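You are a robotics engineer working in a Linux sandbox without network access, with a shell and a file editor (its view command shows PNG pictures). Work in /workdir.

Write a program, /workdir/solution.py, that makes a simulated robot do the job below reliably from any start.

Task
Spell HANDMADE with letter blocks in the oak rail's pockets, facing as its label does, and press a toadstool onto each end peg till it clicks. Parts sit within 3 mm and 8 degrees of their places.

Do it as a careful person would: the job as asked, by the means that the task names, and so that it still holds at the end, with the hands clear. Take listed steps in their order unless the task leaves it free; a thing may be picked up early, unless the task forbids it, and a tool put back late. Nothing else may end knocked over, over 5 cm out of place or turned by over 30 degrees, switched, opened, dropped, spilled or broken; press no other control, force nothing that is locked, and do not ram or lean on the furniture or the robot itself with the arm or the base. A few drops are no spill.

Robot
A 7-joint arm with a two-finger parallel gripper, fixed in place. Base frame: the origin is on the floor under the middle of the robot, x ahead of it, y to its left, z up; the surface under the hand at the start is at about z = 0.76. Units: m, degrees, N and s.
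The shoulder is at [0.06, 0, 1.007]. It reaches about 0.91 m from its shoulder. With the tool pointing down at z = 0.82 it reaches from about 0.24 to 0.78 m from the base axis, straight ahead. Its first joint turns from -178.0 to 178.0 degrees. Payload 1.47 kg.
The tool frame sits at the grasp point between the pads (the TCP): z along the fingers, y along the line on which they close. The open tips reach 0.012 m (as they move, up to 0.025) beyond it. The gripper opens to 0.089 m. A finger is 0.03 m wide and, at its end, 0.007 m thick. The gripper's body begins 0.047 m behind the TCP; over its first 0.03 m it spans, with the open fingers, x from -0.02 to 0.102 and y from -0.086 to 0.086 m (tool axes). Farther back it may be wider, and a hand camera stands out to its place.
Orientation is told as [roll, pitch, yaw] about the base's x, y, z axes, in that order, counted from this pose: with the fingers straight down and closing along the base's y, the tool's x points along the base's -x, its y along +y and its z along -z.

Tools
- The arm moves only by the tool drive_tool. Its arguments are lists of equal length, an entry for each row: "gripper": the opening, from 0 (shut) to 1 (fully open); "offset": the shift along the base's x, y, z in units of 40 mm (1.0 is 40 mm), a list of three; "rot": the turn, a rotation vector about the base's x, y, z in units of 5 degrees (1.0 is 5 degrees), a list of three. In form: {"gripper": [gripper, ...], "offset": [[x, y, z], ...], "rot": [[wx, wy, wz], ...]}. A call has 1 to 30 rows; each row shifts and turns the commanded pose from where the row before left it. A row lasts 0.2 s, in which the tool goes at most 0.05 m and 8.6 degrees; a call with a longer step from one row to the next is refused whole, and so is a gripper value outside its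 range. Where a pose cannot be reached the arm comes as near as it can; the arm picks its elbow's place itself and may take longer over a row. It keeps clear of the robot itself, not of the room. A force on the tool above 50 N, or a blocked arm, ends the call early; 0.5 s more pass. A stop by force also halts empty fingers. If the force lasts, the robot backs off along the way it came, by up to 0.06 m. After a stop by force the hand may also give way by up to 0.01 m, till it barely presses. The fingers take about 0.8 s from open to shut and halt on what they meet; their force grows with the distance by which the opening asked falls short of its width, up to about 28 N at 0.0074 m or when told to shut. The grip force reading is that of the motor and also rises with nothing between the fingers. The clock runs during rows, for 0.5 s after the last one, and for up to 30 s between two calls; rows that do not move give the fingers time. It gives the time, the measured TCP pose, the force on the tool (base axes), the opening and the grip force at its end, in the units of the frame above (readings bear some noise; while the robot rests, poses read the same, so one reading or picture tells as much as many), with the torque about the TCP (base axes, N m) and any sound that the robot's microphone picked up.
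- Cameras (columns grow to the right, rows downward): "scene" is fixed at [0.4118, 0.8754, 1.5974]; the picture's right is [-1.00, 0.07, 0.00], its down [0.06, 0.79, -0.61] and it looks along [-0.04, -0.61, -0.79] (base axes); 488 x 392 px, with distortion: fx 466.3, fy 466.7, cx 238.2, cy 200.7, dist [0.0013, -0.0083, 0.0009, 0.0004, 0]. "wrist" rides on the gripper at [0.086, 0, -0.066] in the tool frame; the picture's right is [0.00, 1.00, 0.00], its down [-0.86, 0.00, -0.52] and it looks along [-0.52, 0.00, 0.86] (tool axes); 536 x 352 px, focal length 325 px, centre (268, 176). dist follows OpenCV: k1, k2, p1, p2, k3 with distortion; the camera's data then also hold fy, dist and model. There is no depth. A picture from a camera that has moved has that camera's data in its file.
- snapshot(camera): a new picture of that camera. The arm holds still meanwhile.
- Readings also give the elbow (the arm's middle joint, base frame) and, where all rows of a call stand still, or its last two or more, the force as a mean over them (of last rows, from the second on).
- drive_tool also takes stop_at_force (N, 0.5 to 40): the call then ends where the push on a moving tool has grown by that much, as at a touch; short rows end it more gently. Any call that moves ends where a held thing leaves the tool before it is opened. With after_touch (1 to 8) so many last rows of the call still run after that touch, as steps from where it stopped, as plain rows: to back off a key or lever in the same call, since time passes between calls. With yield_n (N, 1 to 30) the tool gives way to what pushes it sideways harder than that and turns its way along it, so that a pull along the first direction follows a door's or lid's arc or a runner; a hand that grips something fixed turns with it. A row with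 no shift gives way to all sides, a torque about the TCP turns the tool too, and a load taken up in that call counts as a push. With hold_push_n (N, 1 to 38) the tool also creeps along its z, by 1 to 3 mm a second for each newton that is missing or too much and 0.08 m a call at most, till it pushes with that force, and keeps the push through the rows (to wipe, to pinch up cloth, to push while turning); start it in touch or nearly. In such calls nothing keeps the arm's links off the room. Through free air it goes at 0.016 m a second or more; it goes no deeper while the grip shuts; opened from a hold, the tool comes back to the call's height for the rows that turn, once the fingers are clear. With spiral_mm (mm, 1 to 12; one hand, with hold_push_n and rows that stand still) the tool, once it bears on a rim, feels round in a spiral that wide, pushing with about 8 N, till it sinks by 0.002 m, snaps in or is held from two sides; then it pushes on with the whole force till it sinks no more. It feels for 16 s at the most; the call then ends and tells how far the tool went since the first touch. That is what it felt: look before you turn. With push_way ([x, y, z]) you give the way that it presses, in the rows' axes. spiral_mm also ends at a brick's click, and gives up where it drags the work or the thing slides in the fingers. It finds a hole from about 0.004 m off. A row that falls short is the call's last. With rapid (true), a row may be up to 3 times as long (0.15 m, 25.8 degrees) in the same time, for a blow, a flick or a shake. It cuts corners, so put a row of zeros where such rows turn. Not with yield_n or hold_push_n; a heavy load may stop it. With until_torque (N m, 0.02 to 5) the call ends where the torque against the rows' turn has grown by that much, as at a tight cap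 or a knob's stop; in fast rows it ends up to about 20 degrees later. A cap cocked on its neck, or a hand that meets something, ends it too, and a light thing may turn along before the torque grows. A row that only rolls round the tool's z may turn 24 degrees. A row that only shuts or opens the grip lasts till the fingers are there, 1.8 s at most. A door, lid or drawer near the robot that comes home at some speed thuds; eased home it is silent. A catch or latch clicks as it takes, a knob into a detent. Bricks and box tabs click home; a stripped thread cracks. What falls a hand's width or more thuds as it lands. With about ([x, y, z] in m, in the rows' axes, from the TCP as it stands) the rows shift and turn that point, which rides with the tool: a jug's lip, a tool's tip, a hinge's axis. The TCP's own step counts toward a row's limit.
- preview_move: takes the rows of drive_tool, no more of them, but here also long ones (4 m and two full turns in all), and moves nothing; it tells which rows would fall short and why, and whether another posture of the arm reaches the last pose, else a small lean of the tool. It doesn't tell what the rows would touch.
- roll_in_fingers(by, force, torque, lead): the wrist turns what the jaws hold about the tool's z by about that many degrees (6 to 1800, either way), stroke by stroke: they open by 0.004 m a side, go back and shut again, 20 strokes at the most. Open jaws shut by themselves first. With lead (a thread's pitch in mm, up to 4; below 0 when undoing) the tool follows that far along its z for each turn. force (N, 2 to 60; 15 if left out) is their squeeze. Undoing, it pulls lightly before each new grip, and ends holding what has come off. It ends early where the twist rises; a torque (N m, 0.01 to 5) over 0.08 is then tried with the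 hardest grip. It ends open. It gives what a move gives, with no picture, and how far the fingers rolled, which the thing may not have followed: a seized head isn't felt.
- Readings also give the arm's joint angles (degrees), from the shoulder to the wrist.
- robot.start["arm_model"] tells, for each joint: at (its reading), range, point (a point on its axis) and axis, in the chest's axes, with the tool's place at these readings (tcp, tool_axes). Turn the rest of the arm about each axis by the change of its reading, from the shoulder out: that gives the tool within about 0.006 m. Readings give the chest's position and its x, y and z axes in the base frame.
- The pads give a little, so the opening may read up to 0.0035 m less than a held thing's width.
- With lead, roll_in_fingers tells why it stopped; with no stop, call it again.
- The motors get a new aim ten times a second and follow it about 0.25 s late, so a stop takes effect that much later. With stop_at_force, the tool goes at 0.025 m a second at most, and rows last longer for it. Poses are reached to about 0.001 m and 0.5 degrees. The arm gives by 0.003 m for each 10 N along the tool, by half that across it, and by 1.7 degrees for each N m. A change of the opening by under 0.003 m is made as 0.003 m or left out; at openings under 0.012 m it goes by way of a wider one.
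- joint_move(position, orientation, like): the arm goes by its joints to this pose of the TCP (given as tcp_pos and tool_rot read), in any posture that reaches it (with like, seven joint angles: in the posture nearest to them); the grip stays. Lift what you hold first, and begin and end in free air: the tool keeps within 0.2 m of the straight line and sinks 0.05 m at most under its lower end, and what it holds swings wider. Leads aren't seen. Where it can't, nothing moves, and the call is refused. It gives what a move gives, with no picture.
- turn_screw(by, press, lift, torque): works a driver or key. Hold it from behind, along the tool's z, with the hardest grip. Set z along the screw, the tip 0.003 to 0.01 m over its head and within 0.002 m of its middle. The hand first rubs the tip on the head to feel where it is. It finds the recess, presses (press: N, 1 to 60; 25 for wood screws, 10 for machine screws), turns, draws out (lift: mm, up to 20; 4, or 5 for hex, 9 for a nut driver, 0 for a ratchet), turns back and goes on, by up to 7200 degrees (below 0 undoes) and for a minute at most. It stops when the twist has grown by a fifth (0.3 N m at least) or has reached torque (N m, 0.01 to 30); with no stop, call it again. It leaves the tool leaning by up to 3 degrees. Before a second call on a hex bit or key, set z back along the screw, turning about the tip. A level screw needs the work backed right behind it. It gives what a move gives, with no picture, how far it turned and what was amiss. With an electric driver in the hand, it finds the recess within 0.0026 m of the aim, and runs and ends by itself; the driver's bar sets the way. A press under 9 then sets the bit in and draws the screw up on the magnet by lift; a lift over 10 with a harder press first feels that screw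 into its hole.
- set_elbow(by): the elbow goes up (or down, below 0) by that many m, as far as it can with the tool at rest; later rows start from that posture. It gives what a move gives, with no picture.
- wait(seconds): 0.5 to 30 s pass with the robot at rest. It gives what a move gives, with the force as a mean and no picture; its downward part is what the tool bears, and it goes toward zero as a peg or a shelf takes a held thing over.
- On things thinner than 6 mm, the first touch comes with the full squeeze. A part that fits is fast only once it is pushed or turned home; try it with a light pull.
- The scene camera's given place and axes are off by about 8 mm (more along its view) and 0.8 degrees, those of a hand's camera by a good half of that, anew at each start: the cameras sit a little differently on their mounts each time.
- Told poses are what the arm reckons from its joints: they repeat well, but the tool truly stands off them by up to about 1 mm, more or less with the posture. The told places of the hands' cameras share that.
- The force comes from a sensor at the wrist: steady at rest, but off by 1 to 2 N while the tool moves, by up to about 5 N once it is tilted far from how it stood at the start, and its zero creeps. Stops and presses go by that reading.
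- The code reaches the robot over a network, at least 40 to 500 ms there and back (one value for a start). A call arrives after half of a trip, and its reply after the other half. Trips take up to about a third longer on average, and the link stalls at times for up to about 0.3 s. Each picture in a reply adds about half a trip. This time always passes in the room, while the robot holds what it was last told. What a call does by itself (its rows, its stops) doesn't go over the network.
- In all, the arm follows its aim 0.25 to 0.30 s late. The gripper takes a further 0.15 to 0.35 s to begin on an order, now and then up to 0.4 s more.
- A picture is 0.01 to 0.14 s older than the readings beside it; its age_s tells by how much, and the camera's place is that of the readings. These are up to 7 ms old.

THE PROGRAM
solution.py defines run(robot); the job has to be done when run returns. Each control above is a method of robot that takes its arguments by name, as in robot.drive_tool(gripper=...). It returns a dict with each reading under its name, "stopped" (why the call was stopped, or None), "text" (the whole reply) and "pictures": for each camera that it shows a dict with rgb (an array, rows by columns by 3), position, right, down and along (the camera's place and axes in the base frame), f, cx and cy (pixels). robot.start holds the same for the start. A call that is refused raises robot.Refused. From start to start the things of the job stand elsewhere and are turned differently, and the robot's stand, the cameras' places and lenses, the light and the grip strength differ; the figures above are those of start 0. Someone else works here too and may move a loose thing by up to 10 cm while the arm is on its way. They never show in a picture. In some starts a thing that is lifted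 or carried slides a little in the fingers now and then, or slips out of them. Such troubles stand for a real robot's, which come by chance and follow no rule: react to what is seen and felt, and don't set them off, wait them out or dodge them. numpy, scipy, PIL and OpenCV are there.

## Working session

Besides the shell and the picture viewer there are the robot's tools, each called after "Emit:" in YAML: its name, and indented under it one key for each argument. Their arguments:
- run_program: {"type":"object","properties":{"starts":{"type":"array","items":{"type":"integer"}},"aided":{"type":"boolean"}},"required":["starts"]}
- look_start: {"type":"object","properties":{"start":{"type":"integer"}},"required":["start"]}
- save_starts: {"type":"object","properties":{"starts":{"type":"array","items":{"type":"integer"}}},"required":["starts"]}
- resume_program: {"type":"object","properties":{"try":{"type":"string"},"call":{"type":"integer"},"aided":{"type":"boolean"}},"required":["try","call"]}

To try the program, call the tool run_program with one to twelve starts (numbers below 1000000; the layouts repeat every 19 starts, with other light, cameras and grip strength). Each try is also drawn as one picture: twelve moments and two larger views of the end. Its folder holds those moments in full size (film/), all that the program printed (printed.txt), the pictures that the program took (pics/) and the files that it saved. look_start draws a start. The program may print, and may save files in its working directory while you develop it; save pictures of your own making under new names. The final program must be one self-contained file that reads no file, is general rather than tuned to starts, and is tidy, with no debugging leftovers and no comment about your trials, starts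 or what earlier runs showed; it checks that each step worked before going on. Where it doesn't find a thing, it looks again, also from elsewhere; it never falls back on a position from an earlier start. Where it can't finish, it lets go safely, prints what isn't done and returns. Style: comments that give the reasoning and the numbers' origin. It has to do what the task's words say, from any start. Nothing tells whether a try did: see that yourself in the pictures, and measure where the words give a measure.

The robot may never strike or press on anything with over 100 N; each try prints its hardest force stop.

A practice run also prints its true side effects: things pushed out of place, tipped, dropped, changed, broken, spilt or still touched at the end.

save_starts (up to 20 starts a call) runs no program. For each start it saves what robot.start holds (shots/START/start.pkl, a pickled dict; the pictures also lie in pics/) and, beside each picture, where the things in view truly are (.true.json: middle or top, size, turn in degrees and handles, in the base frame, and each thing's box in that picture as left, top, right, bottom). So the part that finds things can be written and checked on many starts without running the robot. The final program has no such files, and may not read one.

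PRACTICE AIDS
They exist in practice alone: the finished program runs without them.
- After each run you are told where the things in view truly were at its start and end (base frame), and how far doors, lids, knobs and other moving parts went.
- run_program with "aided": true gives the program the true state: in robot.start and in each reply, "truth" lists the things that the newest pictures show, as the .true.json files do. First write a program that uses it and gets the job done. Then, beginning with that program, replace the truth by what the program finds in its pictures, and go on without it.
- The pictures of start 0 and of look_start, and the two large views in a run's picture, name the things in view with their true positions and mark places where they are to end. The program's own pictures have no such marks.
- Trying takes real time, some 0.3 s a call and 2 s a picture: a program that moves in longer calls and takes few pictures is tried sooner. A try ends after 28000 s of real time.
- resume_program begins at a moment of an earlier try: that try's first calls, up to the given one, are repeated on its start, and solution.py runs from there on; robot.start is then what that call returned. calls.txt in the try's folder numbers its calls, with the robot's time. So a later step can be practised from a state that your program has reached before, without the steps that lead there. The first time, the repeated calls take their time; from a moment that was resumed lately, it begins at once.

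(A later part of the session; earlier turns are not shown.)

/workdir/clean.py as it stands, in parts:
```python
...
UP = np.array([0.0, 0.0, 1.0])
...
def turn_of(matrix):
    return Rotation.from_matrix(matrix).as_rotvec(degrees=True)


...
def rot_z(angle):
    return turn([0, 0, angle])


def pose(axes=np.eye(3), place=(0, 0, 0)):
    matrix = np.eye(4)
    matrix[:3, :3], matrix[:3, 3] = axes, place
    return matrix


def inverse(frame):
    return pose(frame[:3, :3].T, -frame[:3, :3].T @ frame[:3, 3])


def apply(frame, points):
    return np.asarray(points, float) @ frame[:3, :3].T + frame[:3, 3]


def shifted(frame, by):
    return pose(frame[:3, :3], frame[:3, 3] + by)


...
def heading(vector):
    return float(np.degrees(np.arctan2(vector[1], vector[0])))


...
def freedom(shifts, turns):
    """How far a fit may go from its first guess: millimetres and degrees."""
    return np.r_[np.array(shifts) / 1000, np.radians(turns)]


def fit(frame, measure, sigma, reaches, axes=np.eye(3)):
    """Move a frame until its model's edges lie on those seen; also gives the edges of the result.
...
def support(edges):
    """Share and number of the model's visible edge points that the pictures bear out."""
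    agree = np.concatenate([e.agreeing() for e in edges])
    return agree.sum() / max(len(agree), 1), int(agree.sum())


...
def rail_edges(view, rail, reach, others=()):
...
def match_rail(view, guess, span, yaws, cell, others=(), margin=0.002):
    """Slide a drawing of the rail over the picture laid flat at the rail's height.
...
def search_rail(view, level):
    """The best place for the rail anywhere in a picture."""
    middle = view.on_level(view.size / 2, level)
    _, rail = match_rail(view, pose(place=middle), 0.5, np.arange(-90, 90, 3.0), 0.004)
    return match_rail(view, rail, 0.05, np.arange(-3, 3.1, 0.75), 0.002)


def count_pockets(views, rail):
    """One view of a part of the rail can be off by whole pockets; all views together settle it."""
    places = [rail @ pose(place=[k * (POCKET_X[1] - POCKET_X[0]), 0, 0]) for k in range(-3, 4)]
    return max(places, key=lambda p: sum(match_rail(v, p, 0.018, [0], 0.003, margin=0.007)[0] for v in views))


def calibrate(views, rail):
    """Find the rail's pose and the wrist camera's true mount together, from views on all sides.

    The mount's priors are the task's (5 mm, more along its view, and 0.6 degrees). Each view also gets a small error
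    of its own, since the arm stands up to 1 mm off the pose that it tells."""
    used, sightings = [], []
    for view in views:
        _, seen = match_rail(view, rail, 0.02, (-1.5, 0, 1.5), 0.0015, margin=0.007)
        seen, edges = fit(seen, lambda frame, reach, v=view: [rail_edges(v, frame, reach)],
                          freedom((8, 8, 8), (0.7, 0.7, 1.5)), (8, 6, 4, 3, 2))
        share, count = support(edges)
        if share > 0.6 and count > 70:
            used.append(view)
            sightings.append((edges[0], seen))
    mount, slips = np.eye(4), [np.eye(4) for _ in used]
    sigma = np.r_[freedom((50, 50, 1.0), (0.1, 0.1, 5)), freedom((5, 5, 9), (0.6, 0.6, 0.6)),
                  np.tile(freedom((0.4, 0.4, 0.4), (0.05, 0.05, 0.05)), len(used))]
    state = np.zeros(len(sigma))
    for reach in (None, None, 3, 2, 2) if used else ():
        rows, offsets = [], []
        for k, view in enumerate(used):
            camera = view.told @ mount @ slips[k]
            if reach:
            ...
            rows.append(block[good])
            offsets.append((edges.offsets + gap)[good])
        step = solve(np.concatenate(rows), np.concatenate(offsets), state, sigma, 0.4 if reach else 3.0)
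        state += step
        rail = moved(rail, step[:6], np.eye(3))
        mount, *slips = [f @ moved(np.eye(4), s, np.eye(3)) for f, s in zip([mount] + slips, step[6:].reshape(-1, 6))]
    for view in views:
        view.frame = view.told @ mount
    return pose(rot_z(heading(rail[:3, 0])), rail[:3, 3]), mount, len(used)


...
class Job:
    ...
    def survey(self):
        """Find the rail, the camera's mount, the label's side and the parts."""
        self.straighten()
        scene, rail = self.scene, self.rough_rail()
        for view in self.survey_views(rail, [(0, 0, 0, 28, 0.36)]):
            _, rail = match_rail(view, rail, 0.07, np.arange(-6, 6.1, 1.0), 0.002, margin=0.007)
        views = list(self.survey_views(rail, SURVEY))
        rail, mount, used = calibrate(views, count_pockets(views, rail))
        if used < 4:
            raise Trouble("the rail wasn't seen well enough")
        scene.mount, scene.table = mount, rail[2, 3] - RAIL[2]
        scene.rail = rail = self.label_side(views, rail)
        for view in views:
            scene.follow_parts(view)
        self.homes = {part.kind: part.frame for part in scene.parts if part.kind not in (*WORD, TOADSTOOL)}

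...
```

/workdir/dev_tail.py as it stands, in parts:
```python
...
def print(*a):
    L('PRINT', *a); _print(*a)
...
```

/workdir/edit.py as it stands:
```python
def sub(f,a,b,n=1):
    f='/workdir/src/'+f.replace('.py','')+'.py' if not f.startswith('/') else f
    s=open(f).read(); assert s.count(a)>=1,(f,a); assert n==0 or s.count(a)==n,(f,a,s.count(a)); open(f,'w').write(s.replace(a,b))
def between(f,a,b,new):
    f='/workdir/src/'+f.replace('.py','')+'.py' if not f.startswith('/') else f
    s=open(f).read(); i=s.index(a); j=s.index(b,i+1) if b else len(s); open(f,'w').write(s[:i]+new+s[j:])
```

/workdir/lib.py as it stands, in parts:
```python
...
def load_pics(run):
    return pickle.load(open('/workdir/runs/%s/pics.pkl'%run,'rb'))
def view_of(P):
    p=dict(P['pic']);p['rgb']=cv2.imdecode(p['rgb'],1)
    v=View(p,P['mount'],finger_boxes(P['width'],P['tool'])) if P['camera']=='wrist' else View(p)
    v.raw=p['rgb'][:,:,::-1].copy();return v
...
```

```bash
cd /workdir && cat > t35.py <<'EOF'
"""replay the survey's calibration"""
from lib import *
def survey(run,verbose=True):
    P=load_pics(run)
    _,rail=search_rail(view_of(P[0]),0.8)
    rail=rail if apply(inverse(rail),[0.06,0,1])[1]<0 else rail@pose(rot_z(180))
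    _,rail=match_rail(view_of(P[1]),rail,0.07,np.arange(-6,6.1,1.0),0.002,margin=0.007)
    views=[view_of(p) for p in P[2:] if p['rail'] is None][:11]
    rail=count_pockets(views,rail)
    T=[t for p in P[:13] for t in (p['truth'] or []) if 'rail' in t['name']][0]
    if verbose:
      print('rough',(rail[:2,3]-T['centre'][:2])*1000,heading(rail[:3,0])-T['yaw'])
      for v in views:
        sc,seen=match_rail(v,rail,0.02,(-1.5,0,1.5),0.0015,margin=0.007); a=inverse(rail)@seen
        seen,E=fit(seen,lambda fr,r:[rail_edges(v,fr,r)],freedom((8,8,8),(.7,.7,1.5)),(8,6,4,3,2)); b=inverse(rail)@seen
        print('  %.2f'%sc,a[:3,3]*1000,b[:3,3]*1000,turn_of(b[:3,:3]),'%.2f %d'%support(E))
    rail,mount,used=calibrate(views,rail)
    S=[support([rail_edges(v,rail,2)]) for v in views]
    print(run,'used',used,mount[:3,3]*1000,turn_of(mount[:3,:3]),'err',(rail[:2,3]-T['centre'][:2])*1000,'as is',np.array([s for s,n in S if n>30]))
if __name__=='__main__':
    for run in sys.argv[1:]: survey(run,len(sys.argv)<4)
EOF
python3 t35.py 018_start7 018_start11
```

```text
rough [2.83 2.79] 0.0
  0.01 [12.  -7.5  0. ] [11.72 -7.5  -0.  ] [-0.    0.    0.01] 0.62 10
  0.28 [-4.5  1.5  0. ] [-7.24  0.65  8.13] [-0.04 -0.33 -0.06] 0.97 153
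  0.56 [-1.5  1.5  0. ] [-5.72  0.2   9.7 ] [-0.27 -0.31  0.02] 0.95 297
  0.35 [-18.    1.5   0. ] [-24.71   0.78  10.43] [-0.43 -0.55  0.02] 0.77 180
  0.46 [7.5 1.5 0. ] [-3.21 -1.56 11.97] [ 0.5  -0.64 -0.25] 0.90 205
  0.54 [-4.5  0.   0. ] [-7.15 -6.98  9.22] [-0.22 -0.31  0.  ] 1.00 357
  0.38 [19.5 -1.5  0. ] [21.02  0.23  3.32] [-4.32  0.26  0.09] 0.75 218
  0.54 [13.5 -3.   0. ] [20.64 -4.25  8.04] [ 0.69 -0.84 -0.1 ] 0.82 266
  0.51 [-0. -3.  0.] [ 5.84 -4.61  9.69] [-0.22  0.41  0.  ] 0.97 293
  0.28 [ 4.5 -6.   0. ] [ 7.64 -5.23  7.77] [ 0.01  0.54 -0.02] 1.00 158
  0.08 [ 6.  -4.5  0. ] [ 7.6  -2.79  6.2 ] [0.07 0.19 0.59] 1.00 18
018_start7 used 9 [-4.27  3.06 12.55] [0.18 0.2  0.18] err [ 2.71 -0.53] as is [0.33 0.95 0.46 0.86 0.15 0.45 0.61]
rough [ 2.02 -0.25] -0.9999999999999929
  0.00 [ 12.98 -19.85   0.  ] [ 13.36 -22.25  -0.37] [-0.    0.01 -1.06] 0.59 10
  0.39 [-0.   4.5  0. ] [-2.01  3.12  2.58] [-0.16 -0.32  0.1 ] 0.95 155
  0.81 [-0.   1.5  0. ] [-1.4   0.73  3.71] [-0.59 -0.07  0.23] 0.97 306
  0.51 [1.5 0.  0. ] [-2.36 -0.39  4.54] [-0.06 -0.26  0.24] 0.94 220
  0.71 [ 3. -3.  0.] [ 0.39 -3.63  3.46] [ 0.06 -0.21  0.12] 0.93 226
  0.82 [0. 0. 0.] [-1.69 -2.37  3.78] [-0.39 -0.03  0.22] 1.00 360
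  0.53 [0. 3. 0.] [0.73 4.56 4.78] [0.58 0.13 0.21] 0.95 256
  0.78 [-0.   4.5  0. ] [2.8  3.52 3.95] [-0.26  0.24  0.21] 0.86 270
  0.72 [3. 0. 0.] [ 4.02 -0.11  4.04] [-0.19  0.06  0.26] 0.95 290
  0.41 [ 1.5 -3.   0. ] [ 3.15 -2.33  3.03] [0.35 0.23 0.26] 0.97 159
  0.08 [  2.72 -10.57   0.  ] [ 4.57 -5.59  3.21] [ 0.09  0.11 -0.1 ] 0.85 17
018_start11 used 9 [-2.49  0.78  4.81] [ 0.1   0.49 -0.53] err [ 2.67 -0.4 ] as is [0.94 0.97 0.92 0.94 0.99 0.96 0.89 0.95 0.96]
```

```bash
cd /workdir && cat > /tmp/e5.py <<'EOF'
from edit import *
between('d_rail','def calibrate(views, rail):','    mount, slips = np.eye(4)','''def sight_rail(view, rail):
    """The rail's frame and edges as one view alone has them.

    A camera that sits nearer or farther than told changes the picture's scale, and the drawing
    may then match half a pocket off. So three heights are tried."""
    starts = [match_rail(view, shifted(rail, UP * height), 0.02, (-1.5, 0, 1.5), 0.0015, margin=0.007)[1]
              for height in (-0.012, 0, 0.012)]
    fits = [fit(start, lambda frame, reach: [rail_edges(view, frame, reach)], freedom((8, 8, 8), (0.7, 0.7, 1.5)),
                (8, 6, 4, 3, 2)) for start in starts + [rail]]
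    return max(fits, key=lambda fitted: support(fitted[1])[0] ** 2 * support(fitted[1])[1])


def calibrate(views, rail):
    """Find the rail's pose and the wrist camera's true mount together, from views on all sides.

    The mount's priors are the task's (5 mm, more along its view, and 0.6 degrees). Each view also
    gets a small error of its own, since the arm stands up to 1 mm off the pose that it tells.
    Also returns how many views agree with the result."""
    used, sightings = [], []
    for view in views:
        seen, edges = sight_rail(view, rail)
        share, count = support(edges)
        if share > 0.6 and count > 70:
            used.append(view)
            sightings.append((edges[0], seen))
''')
sub('d_rail','''    return pose(rot_z(heading(rail[:3, 0])), rail[:3, 3]), mount, len(used)
''','''    agreeing = sum(support([rail_edges(view, rail, 2)])[0] > 0.7 for view in used)
    return pose(rot_z(heading(rail[:3, 0])), rail[:3, 3]), mount, agreeing
''')
sub('h_job','''        rail, mount, used = calibrate(views, count_pockets(views, rail))
        if used < 4:
''','''        # The second pass sights the rail through the corrected camera, which leaves little to mistake.
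        for _ in range(2):
            rail, mount, agreeing = calibrate(views, count_pockets(views, rail))
        if agreeing < 5:
''')
sub('/workdir/t35.py','''    rail,mount,used=calibrate(views,rail)
''','''    t0=time.time(); rail,mount,used=calibrate(views,rail); m1=mount;u1=used
    rail,mount,used=calibrate(views,count_pockets(views,rail))
    print('%.1fs'%(time.time()-t0),u1,np.round((mount-m1)[:3,3]*1000,1),end=' ')
''')
EOF
python3 /tmp/e5.py; R=$(ls runs | grep -E "^01[0148]"); echo $R | wc -w; (python3 t35.py $(echo $R | cut -d' ' -f1-19) > /tmp/a.txt &  python3 t35.py $(echo $R | cut -d' ' -f20-) > /tmp/b.txt; wait); cat /tmp/a.txt /tmp/b.txt
```

```text
34
6.7s 9 [ 0.  -0.1  0.2] 010_start1 used 9 [ 0.07 -1.27 -3.34] [-0.02  0.38 -0.64] err [-0.4  0.8] as is [0.92 0.95 0.92 0.89 0.99 0.91 0.91 0.9  0.97]
5.6s 9 [ 0.  -0.1  0.1] 010_start15 used 9 [1.99 3.9  3.49] [-0.12 -0.56  0.78] err [-1.33 -0.65] as is [0.97 0.93 0.94 0.89 0.99 0.99 0.95 0.96 0.99]
5.4s 9 [ 0.  -0.   0.1] 010_start3 used 9 [-6.13  3.25 12.98] [-0.11  0.16  0.45] err [ 0.97 -0.43] as is [0.98 0.96 0.97 1.   0.97 1.   0.98 0.99 1.  ]
5.4s 9 [-0.  0. -0.] 010_start5 used 9 [-1.08  3.95 -1.95] [ 0.01  0.1  -0.16] err [-0.03  1.11] as is [0.95 0.95 0.96 0.96 0.99 0.97 0.9  0.94 0.96]
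5.4s 9 [ 0. -0.  0.] 011_start21 used 9 [-0.54  1.78  1.53] [0.12 0.01 0.12] err [-0.37  1.55] as is [0.92 0.99 0.92 0.96 0.99 0.92 0.99 0.98 0.96]
5.7s 9 [ 0.   0.1 -0.1] 011_start23 used 9 [ 5.43 -1.77  6.5 ] [-0.2  -0.08 -0.1 ] err [0.65 1.19] as is [0.98 0.92 1.   0.97 0.98 0.98 0.96 0.93 1.  ]
5.3s 11 [-0.1 -0.1  0.1] 011_start25 used 11 [ 0.03  0.75 -0.06] [ 0.35 -0.18 -0.11] err [-0.8  -6.38] as is [0.99 0.99 0.99 0.98 0.98 0.98 0.98 0.98 0.98 0.98 0.98]
5.3s 9 [ 0.  -0.1  0.1] 011_start26 used 9 [5.39 0.91 2.17] [ 0.52  0.09 -0.27] err [-0.9  -0.62] as is [0.91 0.94 0.89 1.   0.99 0.9  0.91 0.9  0.98]
4.6s 9 [ 0.  -0.1  0.1] 011_start28 used 9 [-3.84 -0.65 -0.58] [0.29 0.22 0.08] err [ 0.01 -0.4 ] as is [0.88 0.93 0.95 0.97 0.99 0.89 0.95 0.95 0.98]
5.3s 9 [ 0.  0. -0.] 011_start29 used 9 [-1.8   3.34  5.33] [ 0.06  0.13 -0.24] err [ 0.51 -1.06] as is [0.9  0.98 0.89 0.99 1.   0.82 0.92 0.91 0.96]
4.8s 9 [ 0.  -0.1  0.1] 011_start30 used 9 [ 0.6   1.52 -1.53] [ 0.28 -0.14 -0.08] err [ 2.3  -0.42] as is [0.98 0.98 0.9  0.89 0.98 0.99 0.94 0.97 0.99]
4.5s 9 [-0.  -0.1  0.1] 011_start31 used 9 [ -0.04  -0.25 -12.63] [-0.08  0.36  0.23] err [-0.97 -0.71] as is [0.92 0.95 0.93 0.91 0.99 0.98 0.94 0.94 0.96]
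4.8s 9 [-0.   0.  -0.1] 011_start33 used 9 [-1.88  2.63 -4.27] [-0.17 -0.36  0.49] err [-1.54  0.8 ] as is [0.97 0.89 0.99 0.99 0.99 0.97 0.98 0.97 0.97]
4.8s 9 [ 0.  -0.   0.1] 011_start35 used 9 [-2.77 -0.58 -1.1 ] [-0.54  0.49  0.33] err [-0.27  0.22] as is [1.   0.84 0.99 0.98 1.   0.99 0.99 0.99 0.99]
5.1s 9 [ 0. -0.  0.] 011_start36 used 9 [-2.69  0.31 -8.62] [0.   0.42 0.08] err [-0.96 -1.91] as is [1.   0.95 0.99 0.99 1.   0.98 0.95 0.97 0.99]
5.0s 11 [ 0.1 -0.  -0. ] 011_start37 used 11 [ 0.15 -0.07  1.59] [ 0.1  -0.18 -0.11] err [ 2.22 -1.25] as is [0.96 0.96 0.96 0.96 0.97 0.97 0.97 0.97 0.97 0.97 0.97]
4.6s 9 [ 0.  -0.   0.1] 014_start19 used 9 [  0.5   -3.66 -16.19] [-0.3   0.15 -0.18] err [0.5  1.83] as is [0.98 0.99 0.99 0.99 0.97 0.95 0.93 0.98 1.   0.96]
4.6s 9 [ 0.  -0.   0.1] 014_start20 used 9 [  1.95   0.2  -12.36] [-0.21  0.07  0.26] err [-1.31 -0.43] as is [0.95 0.93 0.94 0.96 1.   0.98 0.95 0.94 0.92]
4.4s 9 [ 0.  -0.   0.1] 014_start24 used 9 [0.24 3.77 4.08] [ 0.08 -0.01  0.46] err [-0.75 -1.3 ] as is [0.95 0.88 0.95 0.89 0.99 0.98 0.93 0.93 0.92]
6.8s 9 [ 0.  -0.2  0.3] 014_start25 used 9 [1.95 2.31 4.95] [ 0.05 -0.04  0.03] err [ 0.44 -1.71] as is [0.98 0.94 0.95 0.98 0.97 0.98 0.89 0.97 0.99]
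6.0s 9 [ 0.  -0.   0.1] 014_start37 used 9 [ 0.44 -0.92  5.44] [-0.27  0.02  0.02] err [1.55 0.05] as is [0.98 0.96 0.99 0.97 0.98 0.98 0.99 0.99 0.99]
5.3s 9 [ 0.   0.  -0.1] 014_start38 used 9 [ 6.67  1.16 -2.01] [ 0.17  0.07 -0.68] err [1.06 0.85] as is [0.98 0.98 0.99 1.   0.98 0.96 0.8  0.93 0.98]
5.1s 9 [ 0. -0.  0.] 014_start44 used 9 [ 2.9   0.04 -1.83] [-0.35 -0.32 -0.27] err [-1.28 -0.65] as is [0.97 0.94 0.98 0.98 0.99 0.98 0.93 0.98 0.98]
5.4s 9 [ 0.  -0.   0.1] 014_start56 used 9 [ 0.59  0.85 -4.47] [ 0.11 -0.03  0.39] err [ 0.74 -0.37] as is [0.99 0.9  0.92 0.94 0.98 0.98 0.94 0.9  0.98]
5.8s 9 [ 0.   0.1 -0.1] 014_start63 used 9 [-2.32 -0.81 15.19] [-0.41 -0.16  0.21] err [-0.08 -1.09] as is [0.99 0.95 0.99 0.94 0.97 0.96 0.97 0.99 0.98]
5.2s 9 [ 0.  -0.1  0.1] 014_start75 used 9 [-3.32  2.75 -5.66] [-0.56  0.37  0.07] err [ 1.42 -1.19] as is [0.97 0.93 0.97 0.8  0.98 0.98 0.96 0.96 0.99]
6.0s 9 [-0.  -0.1  0.1] 014_start82 used 9 [ 1.8   1.58 -2.67] [ 0.23 -0.16 -0.13] err [-1.04 -0.59] as is [0.93 0.95 0.94 0.97 0.99 0.99 0.91 0.96 0.95]
5.1s 9 [ 0. -0. -0.] 014_start94 used 9 [ 1.35  2.17 -0.17] [0.34 0.36 0.16] err [-0.45  1.91] as is [0.93 0.93 0.97 0.92 0.96 0.99 0.93 0.94 0.96]
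5.7s 9 [ 0.  0. -0.] 018_start1 used 9 [-0.05 -0.99 -4.01] [-0.01  0.4  -0.64] err [-0.47  0.89] as is [0.92 0.95 0.87 0.92 0.99 0.89 0.89 0.89 0.78]
5.3s 9 [-0.  -0.   0.1] 018_start11 used 9 [-2.49  0.74  4.89] [ 0.1   0.49 -0.53] err [ 2.67 -0.4 ] as is [0.94 0.97 0.92 0.95 0.99 0.96 0.89 0.95 0.96]
5.2s 9 [-0.  -0.1  0.1] 018_start3 used 9 [-6.19  3.13 13.33] [-0.11  0.18  0.43] err [ 1.   -0.32] as is [0.99 0.95 0.96 0.98 0.98 0.99 0.98 0.99 1.  ]
5.6s 9 [ 0.  0. -0.] 018_start5 used 9 [-1.04  3.97 -2.2 ] [ 0.02  0.09 -0.2 ] err [-0.16  1.28] as is [0.94 0.94 0.98 0.97 0.99 0.96 0.92 0.95 0.99]
5.3s 9 [-0. -0.  0.] 018_start7 used 9 [-3.42  2.44 11.87] [0.38 0.17 0.15] err [1.32 1.19] as is [0.96 0.96 0.96 0.87 1.   1.   0.97 0.98 0.93]
5.3s 9 [ 0. -0.  0.] 018_start9 used 9 [-6.96 -0.79 -0.5 ] [-0.55 -0.06 -0.25] err [ 2.11 -1.06] as is [0.94 0.95 0.91 0.96 1.   0.96 0.96 0.97 0.99]
```

```bash
cd /workdir; ls; wc -l src/*.py; cat build.sh; cat edit.py
```

```text
build.sh
chk.py
clean.py
dev_tail.py
edit.py
exp2.py
exp3.py
exp_survey.py
explib.py
fault_drop.py
fault_mix.py
geo.py
good_010.py
held_cands.pkl
lg.py
lib.py
montage.py
mp.py
p1.py
p2.py
p3.py
p4.py
pics
runs
shots
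show.py
solution.py
src
src_015
start0
t1.py
t10.py
t11.py
t12.py
t13.py
t14.py
t15.py
t16.py
t17.py
t18.py
t19.py
t2.py
t20.py
t21.py
t22.py
t23.py
t24.py
t25.py
t26.py
t27.py
t28.py
t29.py
t3.py
t30.py
t31.py
t32.py
t33.py
t34.py
t35.py
t4.py
t5.py
t6.py
t7.py
t8.py
t9.py
v
   104 src/a2_models.py
    51 src/a3_paints.py
    80 src/a_head.py
   155 src/b_arm.py
   201 src/c_view.py
   151 src/d_rail.py
   284 src/e_parts.py
   242 src/f_scene.py
   249 src/g_plan.py
   469 src/h_job.py
  1986 total
#!/bin/bash
cd /workdir
cat src/a_head.py src/a2_models.py src/a3_paints.py src/b_arm.py src/c_view.py src/d_rail.py src/e_parts.py src/f_scene.py src/g_plan.py src/h_job.py > clean.py
if [ "$1" = clean ]; then cp clean.py solution.py; else cat clean.py dev_tail.py > solution.py; fi
python3 -c "
import ast;ast.parse(open('solution.py').read())"; wc -l clean.py
def sub(f,a,b,n=1):
    f='/workdir/src/'+f.replace('.py','')+'.py' if not f.startswith('/') else f
    s=open(f).read(); assert s.count(a)>=1,(f,a); assert n==0 or s.count(a)==n,(f,a,s.count(a)); open(f,'w').write(s.replace(a,b))
def between(f,a,b,new):
    f='/workdir/src/'+f.replace('.py','')+'.py' if not f.startswith('/') else f
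    s=open(f).read(); i=s.index(a); j=s.index(b,i+1) if b else len(s); open(f,'w').write(s[:i]+new+s[j:])
```

```bash
cd /workdir; cat src/h_job.py
```

```text
# ---------------------------------------------------------------- the job

# Survey views as (x, y in the rail's frame, bearing against the rail, pitch, distance). The far ones
# overlap along the rail and beyond its ends; the near ones, from three sides, calibrate the camera.
SURVEY = [(0.40, -0.04, 0, 28, 0.34), (0.14, 0, 0, 31, 0.19), (0.07, -0.04, 0, 28, 0.36), (-0.12, 0, 0, 31, 0.19),
          (-0.25, -0.04, 0, 28, 0.36), (0, -0.035, 50, 40, 0.26), (0.14, 0, -90, 25, 0.24),
          (0.20, -0.04, 180, 28, 0.36), (-0.08, -0.04, 180, 28, 0.36), (-0.14, 0, 180, 31, 0.19),
          (-0.38, -0.02, 180, 28, 0.34)]
FARTHER = [(way * x, y, 90, 25, 0.34) for y, way in ((-0.16, 1), (0.18, -1)) for x in (-0.45, -0.15, 0.15, 0.45)]
ROUNDS = 3           # over all places, each ending with a look at the sign
TRIES = 7            # for each place: turning a block that stands on its head takes three of them
TOUCH = 3.5          # N: just over the 2 N by which the force reading is off while the tool moves
TILT = (6.0, 9.5)    # degrees along and across a block: each lifts the next bottom corner by 3.6 mm


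class Job:
    def __init__(self, robot):
        self.robot = robot
        self.arm = Arm(robot)
        self.scene = Scene(self.arm)
        self.planner = Planner(self.arm, self.scene)
        self.homes = {}              # where the blocks stood that the word has no use for

    # ------------------------------------------------------------ moving and looking

    def move(self, *frames, **options):
        """A move that is meant to touch nothing."""
        stopped = self.arm.go(*frames, **options)
        self.check_hold()
        if stopped:
            raise Trouble(stopped)

    def feel(self, *frames, force=TOUCH, step=0.002):
        """A slow move that ends at a touch; tells whether it did."""
        stopped = self.arm.go(*frames, step=step, stop_at_force=force)
        self.check_hold()
        return bool(stopped)

    def check_hold(self):
        scene = self.scene
        if scene.held and (self.arm.width < 0.012 or "left" in str(self.arm.reply["stopped"])):
            scene.let_go()
            raise Trouble("it slipped out of the fingers")

    def straighten(self):
        """A move by the joints may sag by 0.05 m, so it starts from that much higher than a travel."""
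        rise = self.scene.table + TRAVEL_HEIGHT + 0.11 - self.arm.tool[2, 3]
        if rise > 0:
            with contextlib.suppress(FellShort):
                self.move(shifted(self.arm.tool, UP * rise), step=0.03)
        self.arm.straighten()
        self.check_hold()

    def travel(self, goal, opening=None):
        """Up, across over everything, and down to the goal; from the plain posture if it won't go from this one."""
        def across():
            here, loaded = self.arm.tool, self.scene.held is not None
            way = [self.planner.raised(here, loaded), self.planner.raised(goal, loaded), goal]
            way = [b for a, b in zip([here] + way, way) if not np.allclose(a, b)]
            self.move(*way, opening=opening, step=0.03 if loaded else ROW_SHIFT)

        # Over many moves the upper arm rolls round; from about 150 degrees on it meets the robot's body.
        if abs(self.arm.reply["joint angles"][2]) > 110 and not self.scene.held:
            self.straighten()
        try:
            across()
        except FellShort:
            self.straighten()
            across()

    def go_to_see(self, target, bearings, pitch, distance):
        """Bring the camera to the nearest pose in reach from which it sees the target like this."""
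        outward = rot_z(heading(target - self.arm.shoulder))
        options = []
        for bearing, swing, tip, lean in itertools.product(bearings, (0, 15, -15, 30, -30), (0, 10, -10), range(0, 41, 10)):
            tool = camera_aim(np.zeros(3), bearing + swing, pitch + tip, distance)
            tool = shifted(pose(turn(outward @ [0, -lean, 0])) @ tool, target)
            tool = self.planner.raised(tool, self.scene.held is not None)
            if self.arm.reaches(tool, 0.015):
                way = abs(self.arm.polar(tool) - self.arm.polar(self.arm.tool))[5] / 30
                options.append((abs(swing) + abs(tip) + 0.8 * lean + way, tool))
        if options:
            with contextlib.suppress(FellShort):
                self.travel(min(options, key=lambda option: option[0])[1], None if self.scene.held else FULL_OPENING)
                return True
        return False

    def see(self, target, bearings, pitch, distance):
        return self.scene.look() if self.go_to_see(target, bearings, pitch, distance) else None

    def survey_views(self, rail, stations):
        for x, y, bearing, pitch, distance in stations:
            if self.go_to_see(apply(rail, [x, y, 0]), [heading(rail[:3, 0]) + bearing], pitch, distance):
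                yield self.scene.picture()

    def rough_rail(self):
        """The rail to within a few centimetres, its -y side toward the robot."""
        level = self.scene.table + RAIL[2]
        score, rail = search_rail(View(self.robot.snapshot(camera="scene")["pictures"]["scene"]), level)
        for bearing in (60, 20, -20, -60, 100, -100):
            if score > 0.55:
                return rail if apply(inverse(rail), self.arm.shoulder)[1] < 0 else rail @ pose(rot_z(180))
            if self.go_to_see(rot_z(bearing) @ [0.6, 0, level], [bearing], 30, 0.4):
                score, rail = search_rail(self.scene.picture(), level)
        raise Trouble("the rail wasn't found")

    def survey(self):
        """Find the rail, the camera's mount, the label's side and the parts."""
        self.straighten()
        scene, rail = self.scene, self.rough_rail()
        for view in self.survey_views(rail, [(0, 0, 0, 28, 0.36)]):
            _, rail = match_rail(view, rail, 0.07, np.arange(-6, 6.1, 1.0), 0.002, margin=0.007)
        views = list(self.survey_views(rail, SURVEY))
        # The second pass sights the rail through the corrected camera, which leaves little to mistake.
        for _ in range(2):
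            rail, mount, agreeing = calibrate(views, count_pockets(views, rail))
        if agreeing < 5:
            raise Trouble("the rail wasn't seen well enough")
        scene.mount, scene.table = mount, rail[2, 3] - RAIL[2]
        scene.rail = rail = self.label_side(views, rail)
        for view in views:
            scene.follow_parts(view)
        self.homes = {part.kind: part.frame for part in scene.parts if part.kind not in (*WORD, TOADSTOOL)}

    def label_side(self, views, rail):
        """The rail's frame with the label on its -y side."""
        contrasts = [label_contrast(views, rail, -1), None]
        if contrasts[0] is None or contrasts[0] < 0.15:
            more = list(self.survey_views(rail, [(0, -0.035, 90, 45, 0.26), (0, 0.035, -90, 45, 0.26)]))
            contrasts = [label_contrast(views + more, rail, side) for side in (-1, 1)]
        front, back = (0.15 if contrast is None else contrast for contrast in contrasts)
        return rail if front >= back else rail @ pose(rot_z(180))

    def find_rail_again(self):
        """Pockets look all alike, so the views take in both ends, on the side that the fingers don't hide."""
        scene, pitch = self.scene, POCKET_X[1] - POCKET_X[0]
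        views = list(self.survey_views(scene.rail, [(0.16, 0, 180, 25, 0.36), (0, -0.04, -90, 25, 0.38),
                                                    (-0.16, 0, 0, 25, 0.36)]))
        in_hand = solids(scene.held.kind, scene.held.frame) if scene.held else []
        guesses = [scene.rail] + [match_rail(view, scene.rail, 0.14, np.arange(-45, 45.1, 1.5), 0.003, in_hand)[1]
                                  for view in views]
        fits = [scene.fit_rail(views, guess @ pose(place=[x, 0, 0]), (7, 5, 3, 2))
                for guess in guesses for x in (0, pitch, -pitch)]
        best = max(fits, key=lambda fitted: fitted.worth)
        if best.share < 0.45:
            raise Trouble("the rail wasn't found again")
        scene.move_rail(best.frame)
        scene.rail_lost = False

    def search(self, kind, stations, near):
        """Look from one station after the other till no part of this kind is missing."""
        scene, examined = self.scene, []
        for view in self.survey_views(scene.rail, stations if scene.lacks(kind) else ()):
            scene.follow_parts(view)
            for place in sorted(paint_patches(view, kind, scene.table, scene.solids()), key=lambda p: norm(p - near)):
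                if scene.lacks(kind) and all(norm(place - other) > 0.035 for other in examined):
                    examined.append(place)
                    self.examine(kind, place)
            if not scene.lacks(kind):
                return

    def round_up(self):
        """What has just gone missing may now be in the hand's way, so it is looked for before any grasp."""
        scene = self.scene
        if scene.rail_lost:
            self.find_rail_again()
        for _ in range(5):
            if scene.strays:
                kind, place = scene.strays.pop(0)
                x, y, _ = apply(inverse(scene.rail), place)
                self.search(kind, [(x, y, 0, 20, 0.3), (x, y, 180, 20, 0.3), (x, y, 90, 20, 0.38)], place)

    def examine(self, kind, place):
        """Two near pictures from different sides give a part's pose, however it lies."""
        outward, views = heading(place - self.arm.shoulder), []
        for bearing in (outward - 55, outward + 55):
            view = self.see(place, [bearing], 30, 0.21)
            views += [view] if view else []
            if not self.scene.lacks(kind):
                return
        if views:
            self.scene.identify(kind, views, place)

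    def learn_facing(self, part):
        """H and N look alike from both sides on top, and a lying block may hide a letter: see its other faces."""
        sides = [heading(part.frame[:3, k]) for k in (1, 2) if abs(part.frame[2, k]) < 0.8]
        for bearings in [[side, side + 180] for side in sides] + [[side + turned] for side in sides for turned in (20, 200)]:
            if not part.facing_known and part in self.scene.parts:
                self.see(part.frame[:3, 3], bearings, 45, 0.2)
        if part not in self.scene.parts:
            raise Trouble("it isn't where it was")

    # ------------------------------------------------------------ handling

    def pick(self, part, plan):
        scene, planned = self.scene, part.frame
        self.travel(backed(planned @ plan.hold, HOVER), plan.opening)
        view = scene.look()
        tool = part.frame @ plan.hold
        if part.seen_in is not view:
            scene.failed_grasps.append(tool)
            if part in scene.parts:
                scene.lose(part)
        if scene.strays or norm((planned - part.frame)[:3, 3]) > 0.008 or turn_between(planned, part.frame) > 15:
            raise Trouble("things aren't as they were last seen")
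        if self.planner.room(tool, plan.width, plan.opening, scene.obstacles(part)) < 0:
            raise Trouble("there is no room for the fingers")
        if not self.feel(backed(tool, HOVER - 0.01), tool, step=0.005):
            self.arm.grip(0)
            if abs(self.arm.width - plan.width + 0.001) < 0.003 and scene.take(part):
                part.slot, scene.failed_grasps = None, []
                return self.move(self.planner.raised(self.arm.tool, True), step=0.015)
            scene.held = None
            self.arm.grip(plan.opening)
        scene.failed_grasps.append(tool)
        self.move(backed(self.arm.tool, HOVER))
        scene.look()
        raise Trouble("the fingers didn't close on it as they should")

    def holding(self, frame):
        """The tool's pose that brings the held part to this one."""
        return frame @ inverse(self.scene.in_hand)

    def release(self, goal, slot=None):
        """Open, draw back, and see whether the part still stands at its goal."""
        scene, part = self.scene, self.scene.held
        place = inverse(scene.rail) @ goal
        scene.held, part.frame, part.distance = None, goal, np.inf
        self.arm.grip(self.arm.width + 0.013)
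        self.move(backed(self.arm.tool, HOVER), step=0.015)
        view = scene.picture()
        scene.follow_rail(view)
        goal = goal if slot is None else scene.rail @ place
        settling = ON_TABLE if goal[2, 2] > 0.9 or part.kind != TOADSTOOL else freedom((6, 6, 0.5), (8, 8, 10))
        frame, share, _ = fit_part([view], part.kind, goal, settling, (7, 5, 3, 2), scene.obstacles(part))
        # Touch has shown it to be home. Had it come up again onto the rim, it would seem 7 mm off.
        if share < 0.45 or (slot is not None and norm((frame - goal)[:3, 3]) > 0.0045):
            scene.lose(part)
            raise Trouble("it doesn't stand as it should")
        part.frame, part.slot = frame if slot is None else goal, slot
        part.read(view, scene.obstacles(part))

    def come_over(self, place, height):
        """Bring the held part to just over a pose, given as a function since rail and hold get measured anew."""
        self.travel(self.planner.raised(self.holding(place(height)), True))
        self.scene.look()
        if self.scene.rail_lost:
            self.find_rail_again()
            self.travel(self.planner.raised(self.holding(place(height)), True))
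            self.scene.look()
        if self.feel(self.holding(place(height + 0.02)), self.holding(place(height)), step=0.005):
            raise Trouble("something is in the way")
        self.scene.look()
        if self.scene.rail_lost:
            raise Trouble("the rail isn't where it was")

    def set_down(self, plan):
        self.come_over(lambda height: shifted(plan.goal, UP * height), 0.008)
        # The touch decides: in an awkward hold the picture may have the part's height wrong.
        self.feel(self.holding(shifted(plan.goal, UP * -0.025)))
        self.release(plan.goal)

    def insert(self, plan):
        """Set a block into its pocket, one bottom corner first.

        The pocket leaves 0.8 mm on each side, about what the arm misses by. Tilted, the block has
        over 2 mm to spare; its corner then finds the pocket's, and it is stood up there."""
        scene, part = self.scene, self.scene.held

        def tilted(signs, tilt, outward, height):
            seat = scene.rail @ SLOTS[plan.slot][1]
            corner = np.array([*signs, -1]) * BLOCK / 2
            axes = rot_y(signs[0] * tilt * TILT[0]) @ rot_x(-signs[1] * tilt * TILT[1])
            return seat @ pose(axes, corner - axes @ corner + [*(signs * outward), POCKET[2] + height])

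        def merit(signs):
            tool = self.holding(tilted(signs, 1, 0, -0.003))
            room = self.planner.room(tool, plan.width, plan.width, scene.obstacles(part))
            return min(room, 0.004) * 100 + min(self.arm.slack(tool)[1], 0.06) * 5 - lean_of(tool) / 100

        signs = max((np.array(s) for s in itertools.product((-1, 1), repeat=2)), key=merit)
        inward = np.array([-0.002, -0.0015])
        self.come_over(lambda height: tilted(signs, 1, inward, height), 0.008)
        for _ in range(3):
            # The corner dips in by 3.4 mm before the raised edges touch the rim.
            self.move(self.holding(tilted(signs, 1, inward, 0.004)), step=0.002)
            self.feel(self.holding(tilted(signs, 1, inward, -0.006)), step=0.0012)
            depth = max(scene.foot_height() + 0.0006, -0.004)
            # 1.4 mm is the play and a little more: the arm or the loose rail gives by the rest.
            way = [tilted(signs, tilt, 0.0014, depth) for tilt in np.linspace(1, 0, 6)]
            self.move(*map(self.holding, way), step=0.0015)
            self.feel(*(self.holding(tilted(signs, 0, 0.0003, h)) for h in (depth - 0.002, -POCKET[2] - 0.004)), force=6)
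            if scene.foot_height() < min(depth - 0.005, 0.004 - POCKET[2]):
                return self.release(scene.rail @ SLOTS[plan.slot][1], plan.slot)
            if scene.foot_height() > depth - 0.003:
                scene.foot_touches(0)
            self.move(shifted(self.arm.tool, UP * (0.008 - scene.foot_height())), step=0.004)
            self.move(self.holding(tilted(signs, 1, inward, 0.008)), step=0.004)
            scene.look()
        raise Trouble("it didn't go into its pocket")

    def press_on(self, plan):
        """Feel a toadstool onto its peg and press it home."""
        scene, yawed = self.scene, plan.goal[:3, :3]

        def over_peg(height, offset=(0, 0)):
            return pose(yawed, apply(scene.rail @ SLOTS[plan.slot][1], [*offset, height]))

        self.come_over(over_peg, PEG_HEIGHT + 0.007)
        part, clicks = scene.held, self.arm.clicks
        # The peg's chamfer takes up 1 mm, so tries 1.5 mm apart leave no gaps.
        for k, offset in enumerate(np.r_[[[0, 0]] * 2, lathe([(0.0015, 0)], 6)[:, :2], lathe([(0.003, 0)], 12)[:, :2]]):
            self.move(self.holding(over_peg(PEG_HEIGHT + 0.003, offset)), step=0.002)
            self.feel(self.holding(over_peg(-0.004, offset)), force=5, step=0.0015)
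            if scene.foot_height() < PEG_HEIGHT / 2:
                break
            scene.foot_touches(PEG_HEIGHT)
            self.move(shifted(self.arm.tool, UP * 0.006), step=0.003)
            if k == 0:
                scene.look()
        else:
            raise Trouble("it didn't find its peg")
        part.clicked = self.arm.clicks > clicks or self.press()
        self.release(over_peg(0), plan.slot)

    def press(self):
        """Push down till a click is heard, and let off again; tells whether it was.

        The arm gives, so each step of 2.5 mm adds 4 to 8 N. Push fits take 24 N at the most, and
        one that is nearly home has 2 mm to go: beyond that the cap is sliding in the fingers."""
        arm, clicks, level, steps = self.arm, self.arm.clicks, self.arm.tool[2, 3], 0
        while arm.clicks == clicks and arm.push < 30 and level - arm.tool[2, 3] < 0.006 and steps < 12:
            steps += 1
            arm.nudge(UP * -0.0025)
        arm.nudge(UP * 0.0025 * (steps - 1))
        return arm.clicks > clicks

    def press_on_top(self, part):
        """Shut fingers can push harder than a grip on the cap holds."""
        top = apply(part.frame, [0, 0, TOP_Z])
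        outward = rot_z(heading(top - self.arm.shoulder))
        leaned = (outward @ rot_y(-lean) @ rot_z(-90) @ DOWN for lean in range(0, 31, 5))
        tools = (pose(axes, top - axes[:, 2] * fingertip(0)) for axes in leaned)
        tool = next((t for t in tools if self.arm.reaches(self.planner.raised(t, False))), None)
        if tool is None:
            raise Trouble("it is out of reach")
        self.travel(shifted(tool, UP * 0.015), 0)
        part.clicked = self.feel(shifted(tool, UP * -0.006)) and self.press()
        self.move(shifted(self.arm.tool, UP * 0.02))

    def put_back(self):
        """Be rid of a held part without dropping it: on a free spot or, failing that, right below."""
        scene = self.scene
        for _ in range(3):
            with contextlib.suppress(Trouble, self.robot.Refused):
                plan = scene.held and self.planner.way_back()
                if plan:
                    self.set_down(plan)
        if scene.held:
            with contextlib.suppress(Trouble):
                self.feel(shifted(self.arm.tool, UP * (scene.table - self.arm.tool[2, 3])), step=0.004)
        if scene.held:
            scene.let_go()
            self.arm.grip(self.arm.width + 0.013)
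            with contextlib.suppress(Trouble):
                self.move(backed(self.arm.tool, HOVER), step=0.015)

    # ------------------------------------------------------------ the whole

    def done(self, slot):
        part = self.scene.seated(slot)
        return part is not None and (part.kind != TOADSTOOL or part.clicked)

    def fill(self, slot):
        """One try at a place; a part that can't go there at once is first put where it can."""
        kind, scene = SLOTS[slot][0], self.scene
        self.round_up()
        if not scene.seated(slot) and not scene.loose(kind):
            self.search(kind, SURVEY + FARTHER, scene.rail[:3, 3])
        if self.done(slot):
            return
        if scene.seated(slot):
            return self.press_on_top(scene.seated(slot))
        if not scene.loose(kind):
            raise Stuck("none was found")
        # Of two alike, the nearer one; a part that lies on the rail is thus cleared first.
        place = (scene.rail @ SLOTS[slot][1])[:3, 3]
        for part in sorted(scene.loose(kind), key=lambda p: norm(p.frame[:3, 3] - place) - (p.frame[2, 3] > place[2] - 0.01)):
            self.learn_facing(part)
            plan = (part.facing_known and self.planner.direct(part, slot)) or self.planner.detour(part)
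            if plan:
                self.pick(part, plan)
                place_it = self.set_down if plan.slot is None else self.press_on if kind == TOADSTOOL else self.insert
                return place_it(plan)
        raise Stuck("no grasp was found")

    def restore(self, kind):
        """One move toward standing a spare block that was knocked over where it stood before."""
        self.round_up()
        for part in self.scene.loose(kind)[:1]:
            self.learn_facing(part)
            plan = self.planner.homeward(part, self.homes[kind]) or self.planner.detour(part)
            if plan:
                self.pick(part, plan)
                return self.set_down(plan)
        raise Stuck("it can't be stood up again")

    def tidy(self):
        for kind, home in self.homes.items():
            toppled = any(part.frame[2, 2] < 0.9 for part in self.scene.loose(kind))
            for _ in range(TRIES * toppled):
                back = any(np.allclose(part.frame[:3, 2:], home[:3, 2:], atol=0.01) for part in self.scene.loose(kind))
                if back or not self.attempt(kind, self.restore, kind):
                    break

    def inspect(self):
        """Read the sign from the label's side; what is missing or faces away is to be done again."""
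        scene = self.scene
        for x in (0.16, 0, -0.16):
            self.see(apply(scene.rail, [x, 0, 0.02]), [heading(scene.rail[:3, 1])], 45, 0.24)
            if scene.rail_lost:
                self.find_rail_again()
        for part in scene.parts:
            if part.slot is not None and part.kind != TOADSTOOL and turn_between(part.frame, scene.rail) > 90:
                part.slot = None

    def work(self):
        for _ in range(ROUNDS):
            if self.scene.rail is None:
                self.attempt("rail", self.survey)
        if self.scene.rail is None:
            return
        # The word comes first; the second pass adds the pegs.
        for slots in (range(len(WORD)), range(len(SLOTS))):
            for _ in range(ROUNDS):
                for slot in slots:
                    for _ in range(TRIES):
                        if self.done(slot) or not self.attempt(SLOTS[slot][0], self.fill, slot):
                            break
                self.attempt("sign", self.inspect)
                if all(map(self.done, slots)):
                    break
        self.attempt("table", self.round_up)
        self.tidy()

    def attempt(self, what, step, *arguments):
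        """Runs a step and leaves the hand empty; tells whether another try is worth while."""
        try:
            step(*arguments)
        except (Trouble, self.robot.Refused) as trouble:
            print(f"{what}: {trouble}")
            self.put_back()
            return not isinstance(trouble, Stuck)
        return True

    def finish(self):
        self.put_back()
        with contextlib.suppress(Trouble):
            self.move(self.planner.raised(self.arm.tool, True))
        left = [f"{kind} (place {slot + 1})" for slot, (kind, _) in enumerate(SLOTS) if not self.done(slot)]
        print("Not done: " + ", ".join(left) if left else "HANDMADE is spelt and both toadstools have clicked home.")


def run(robot):
    job = Job(robot)
    try:
        job.work()
    finally:
        job.finish()
```

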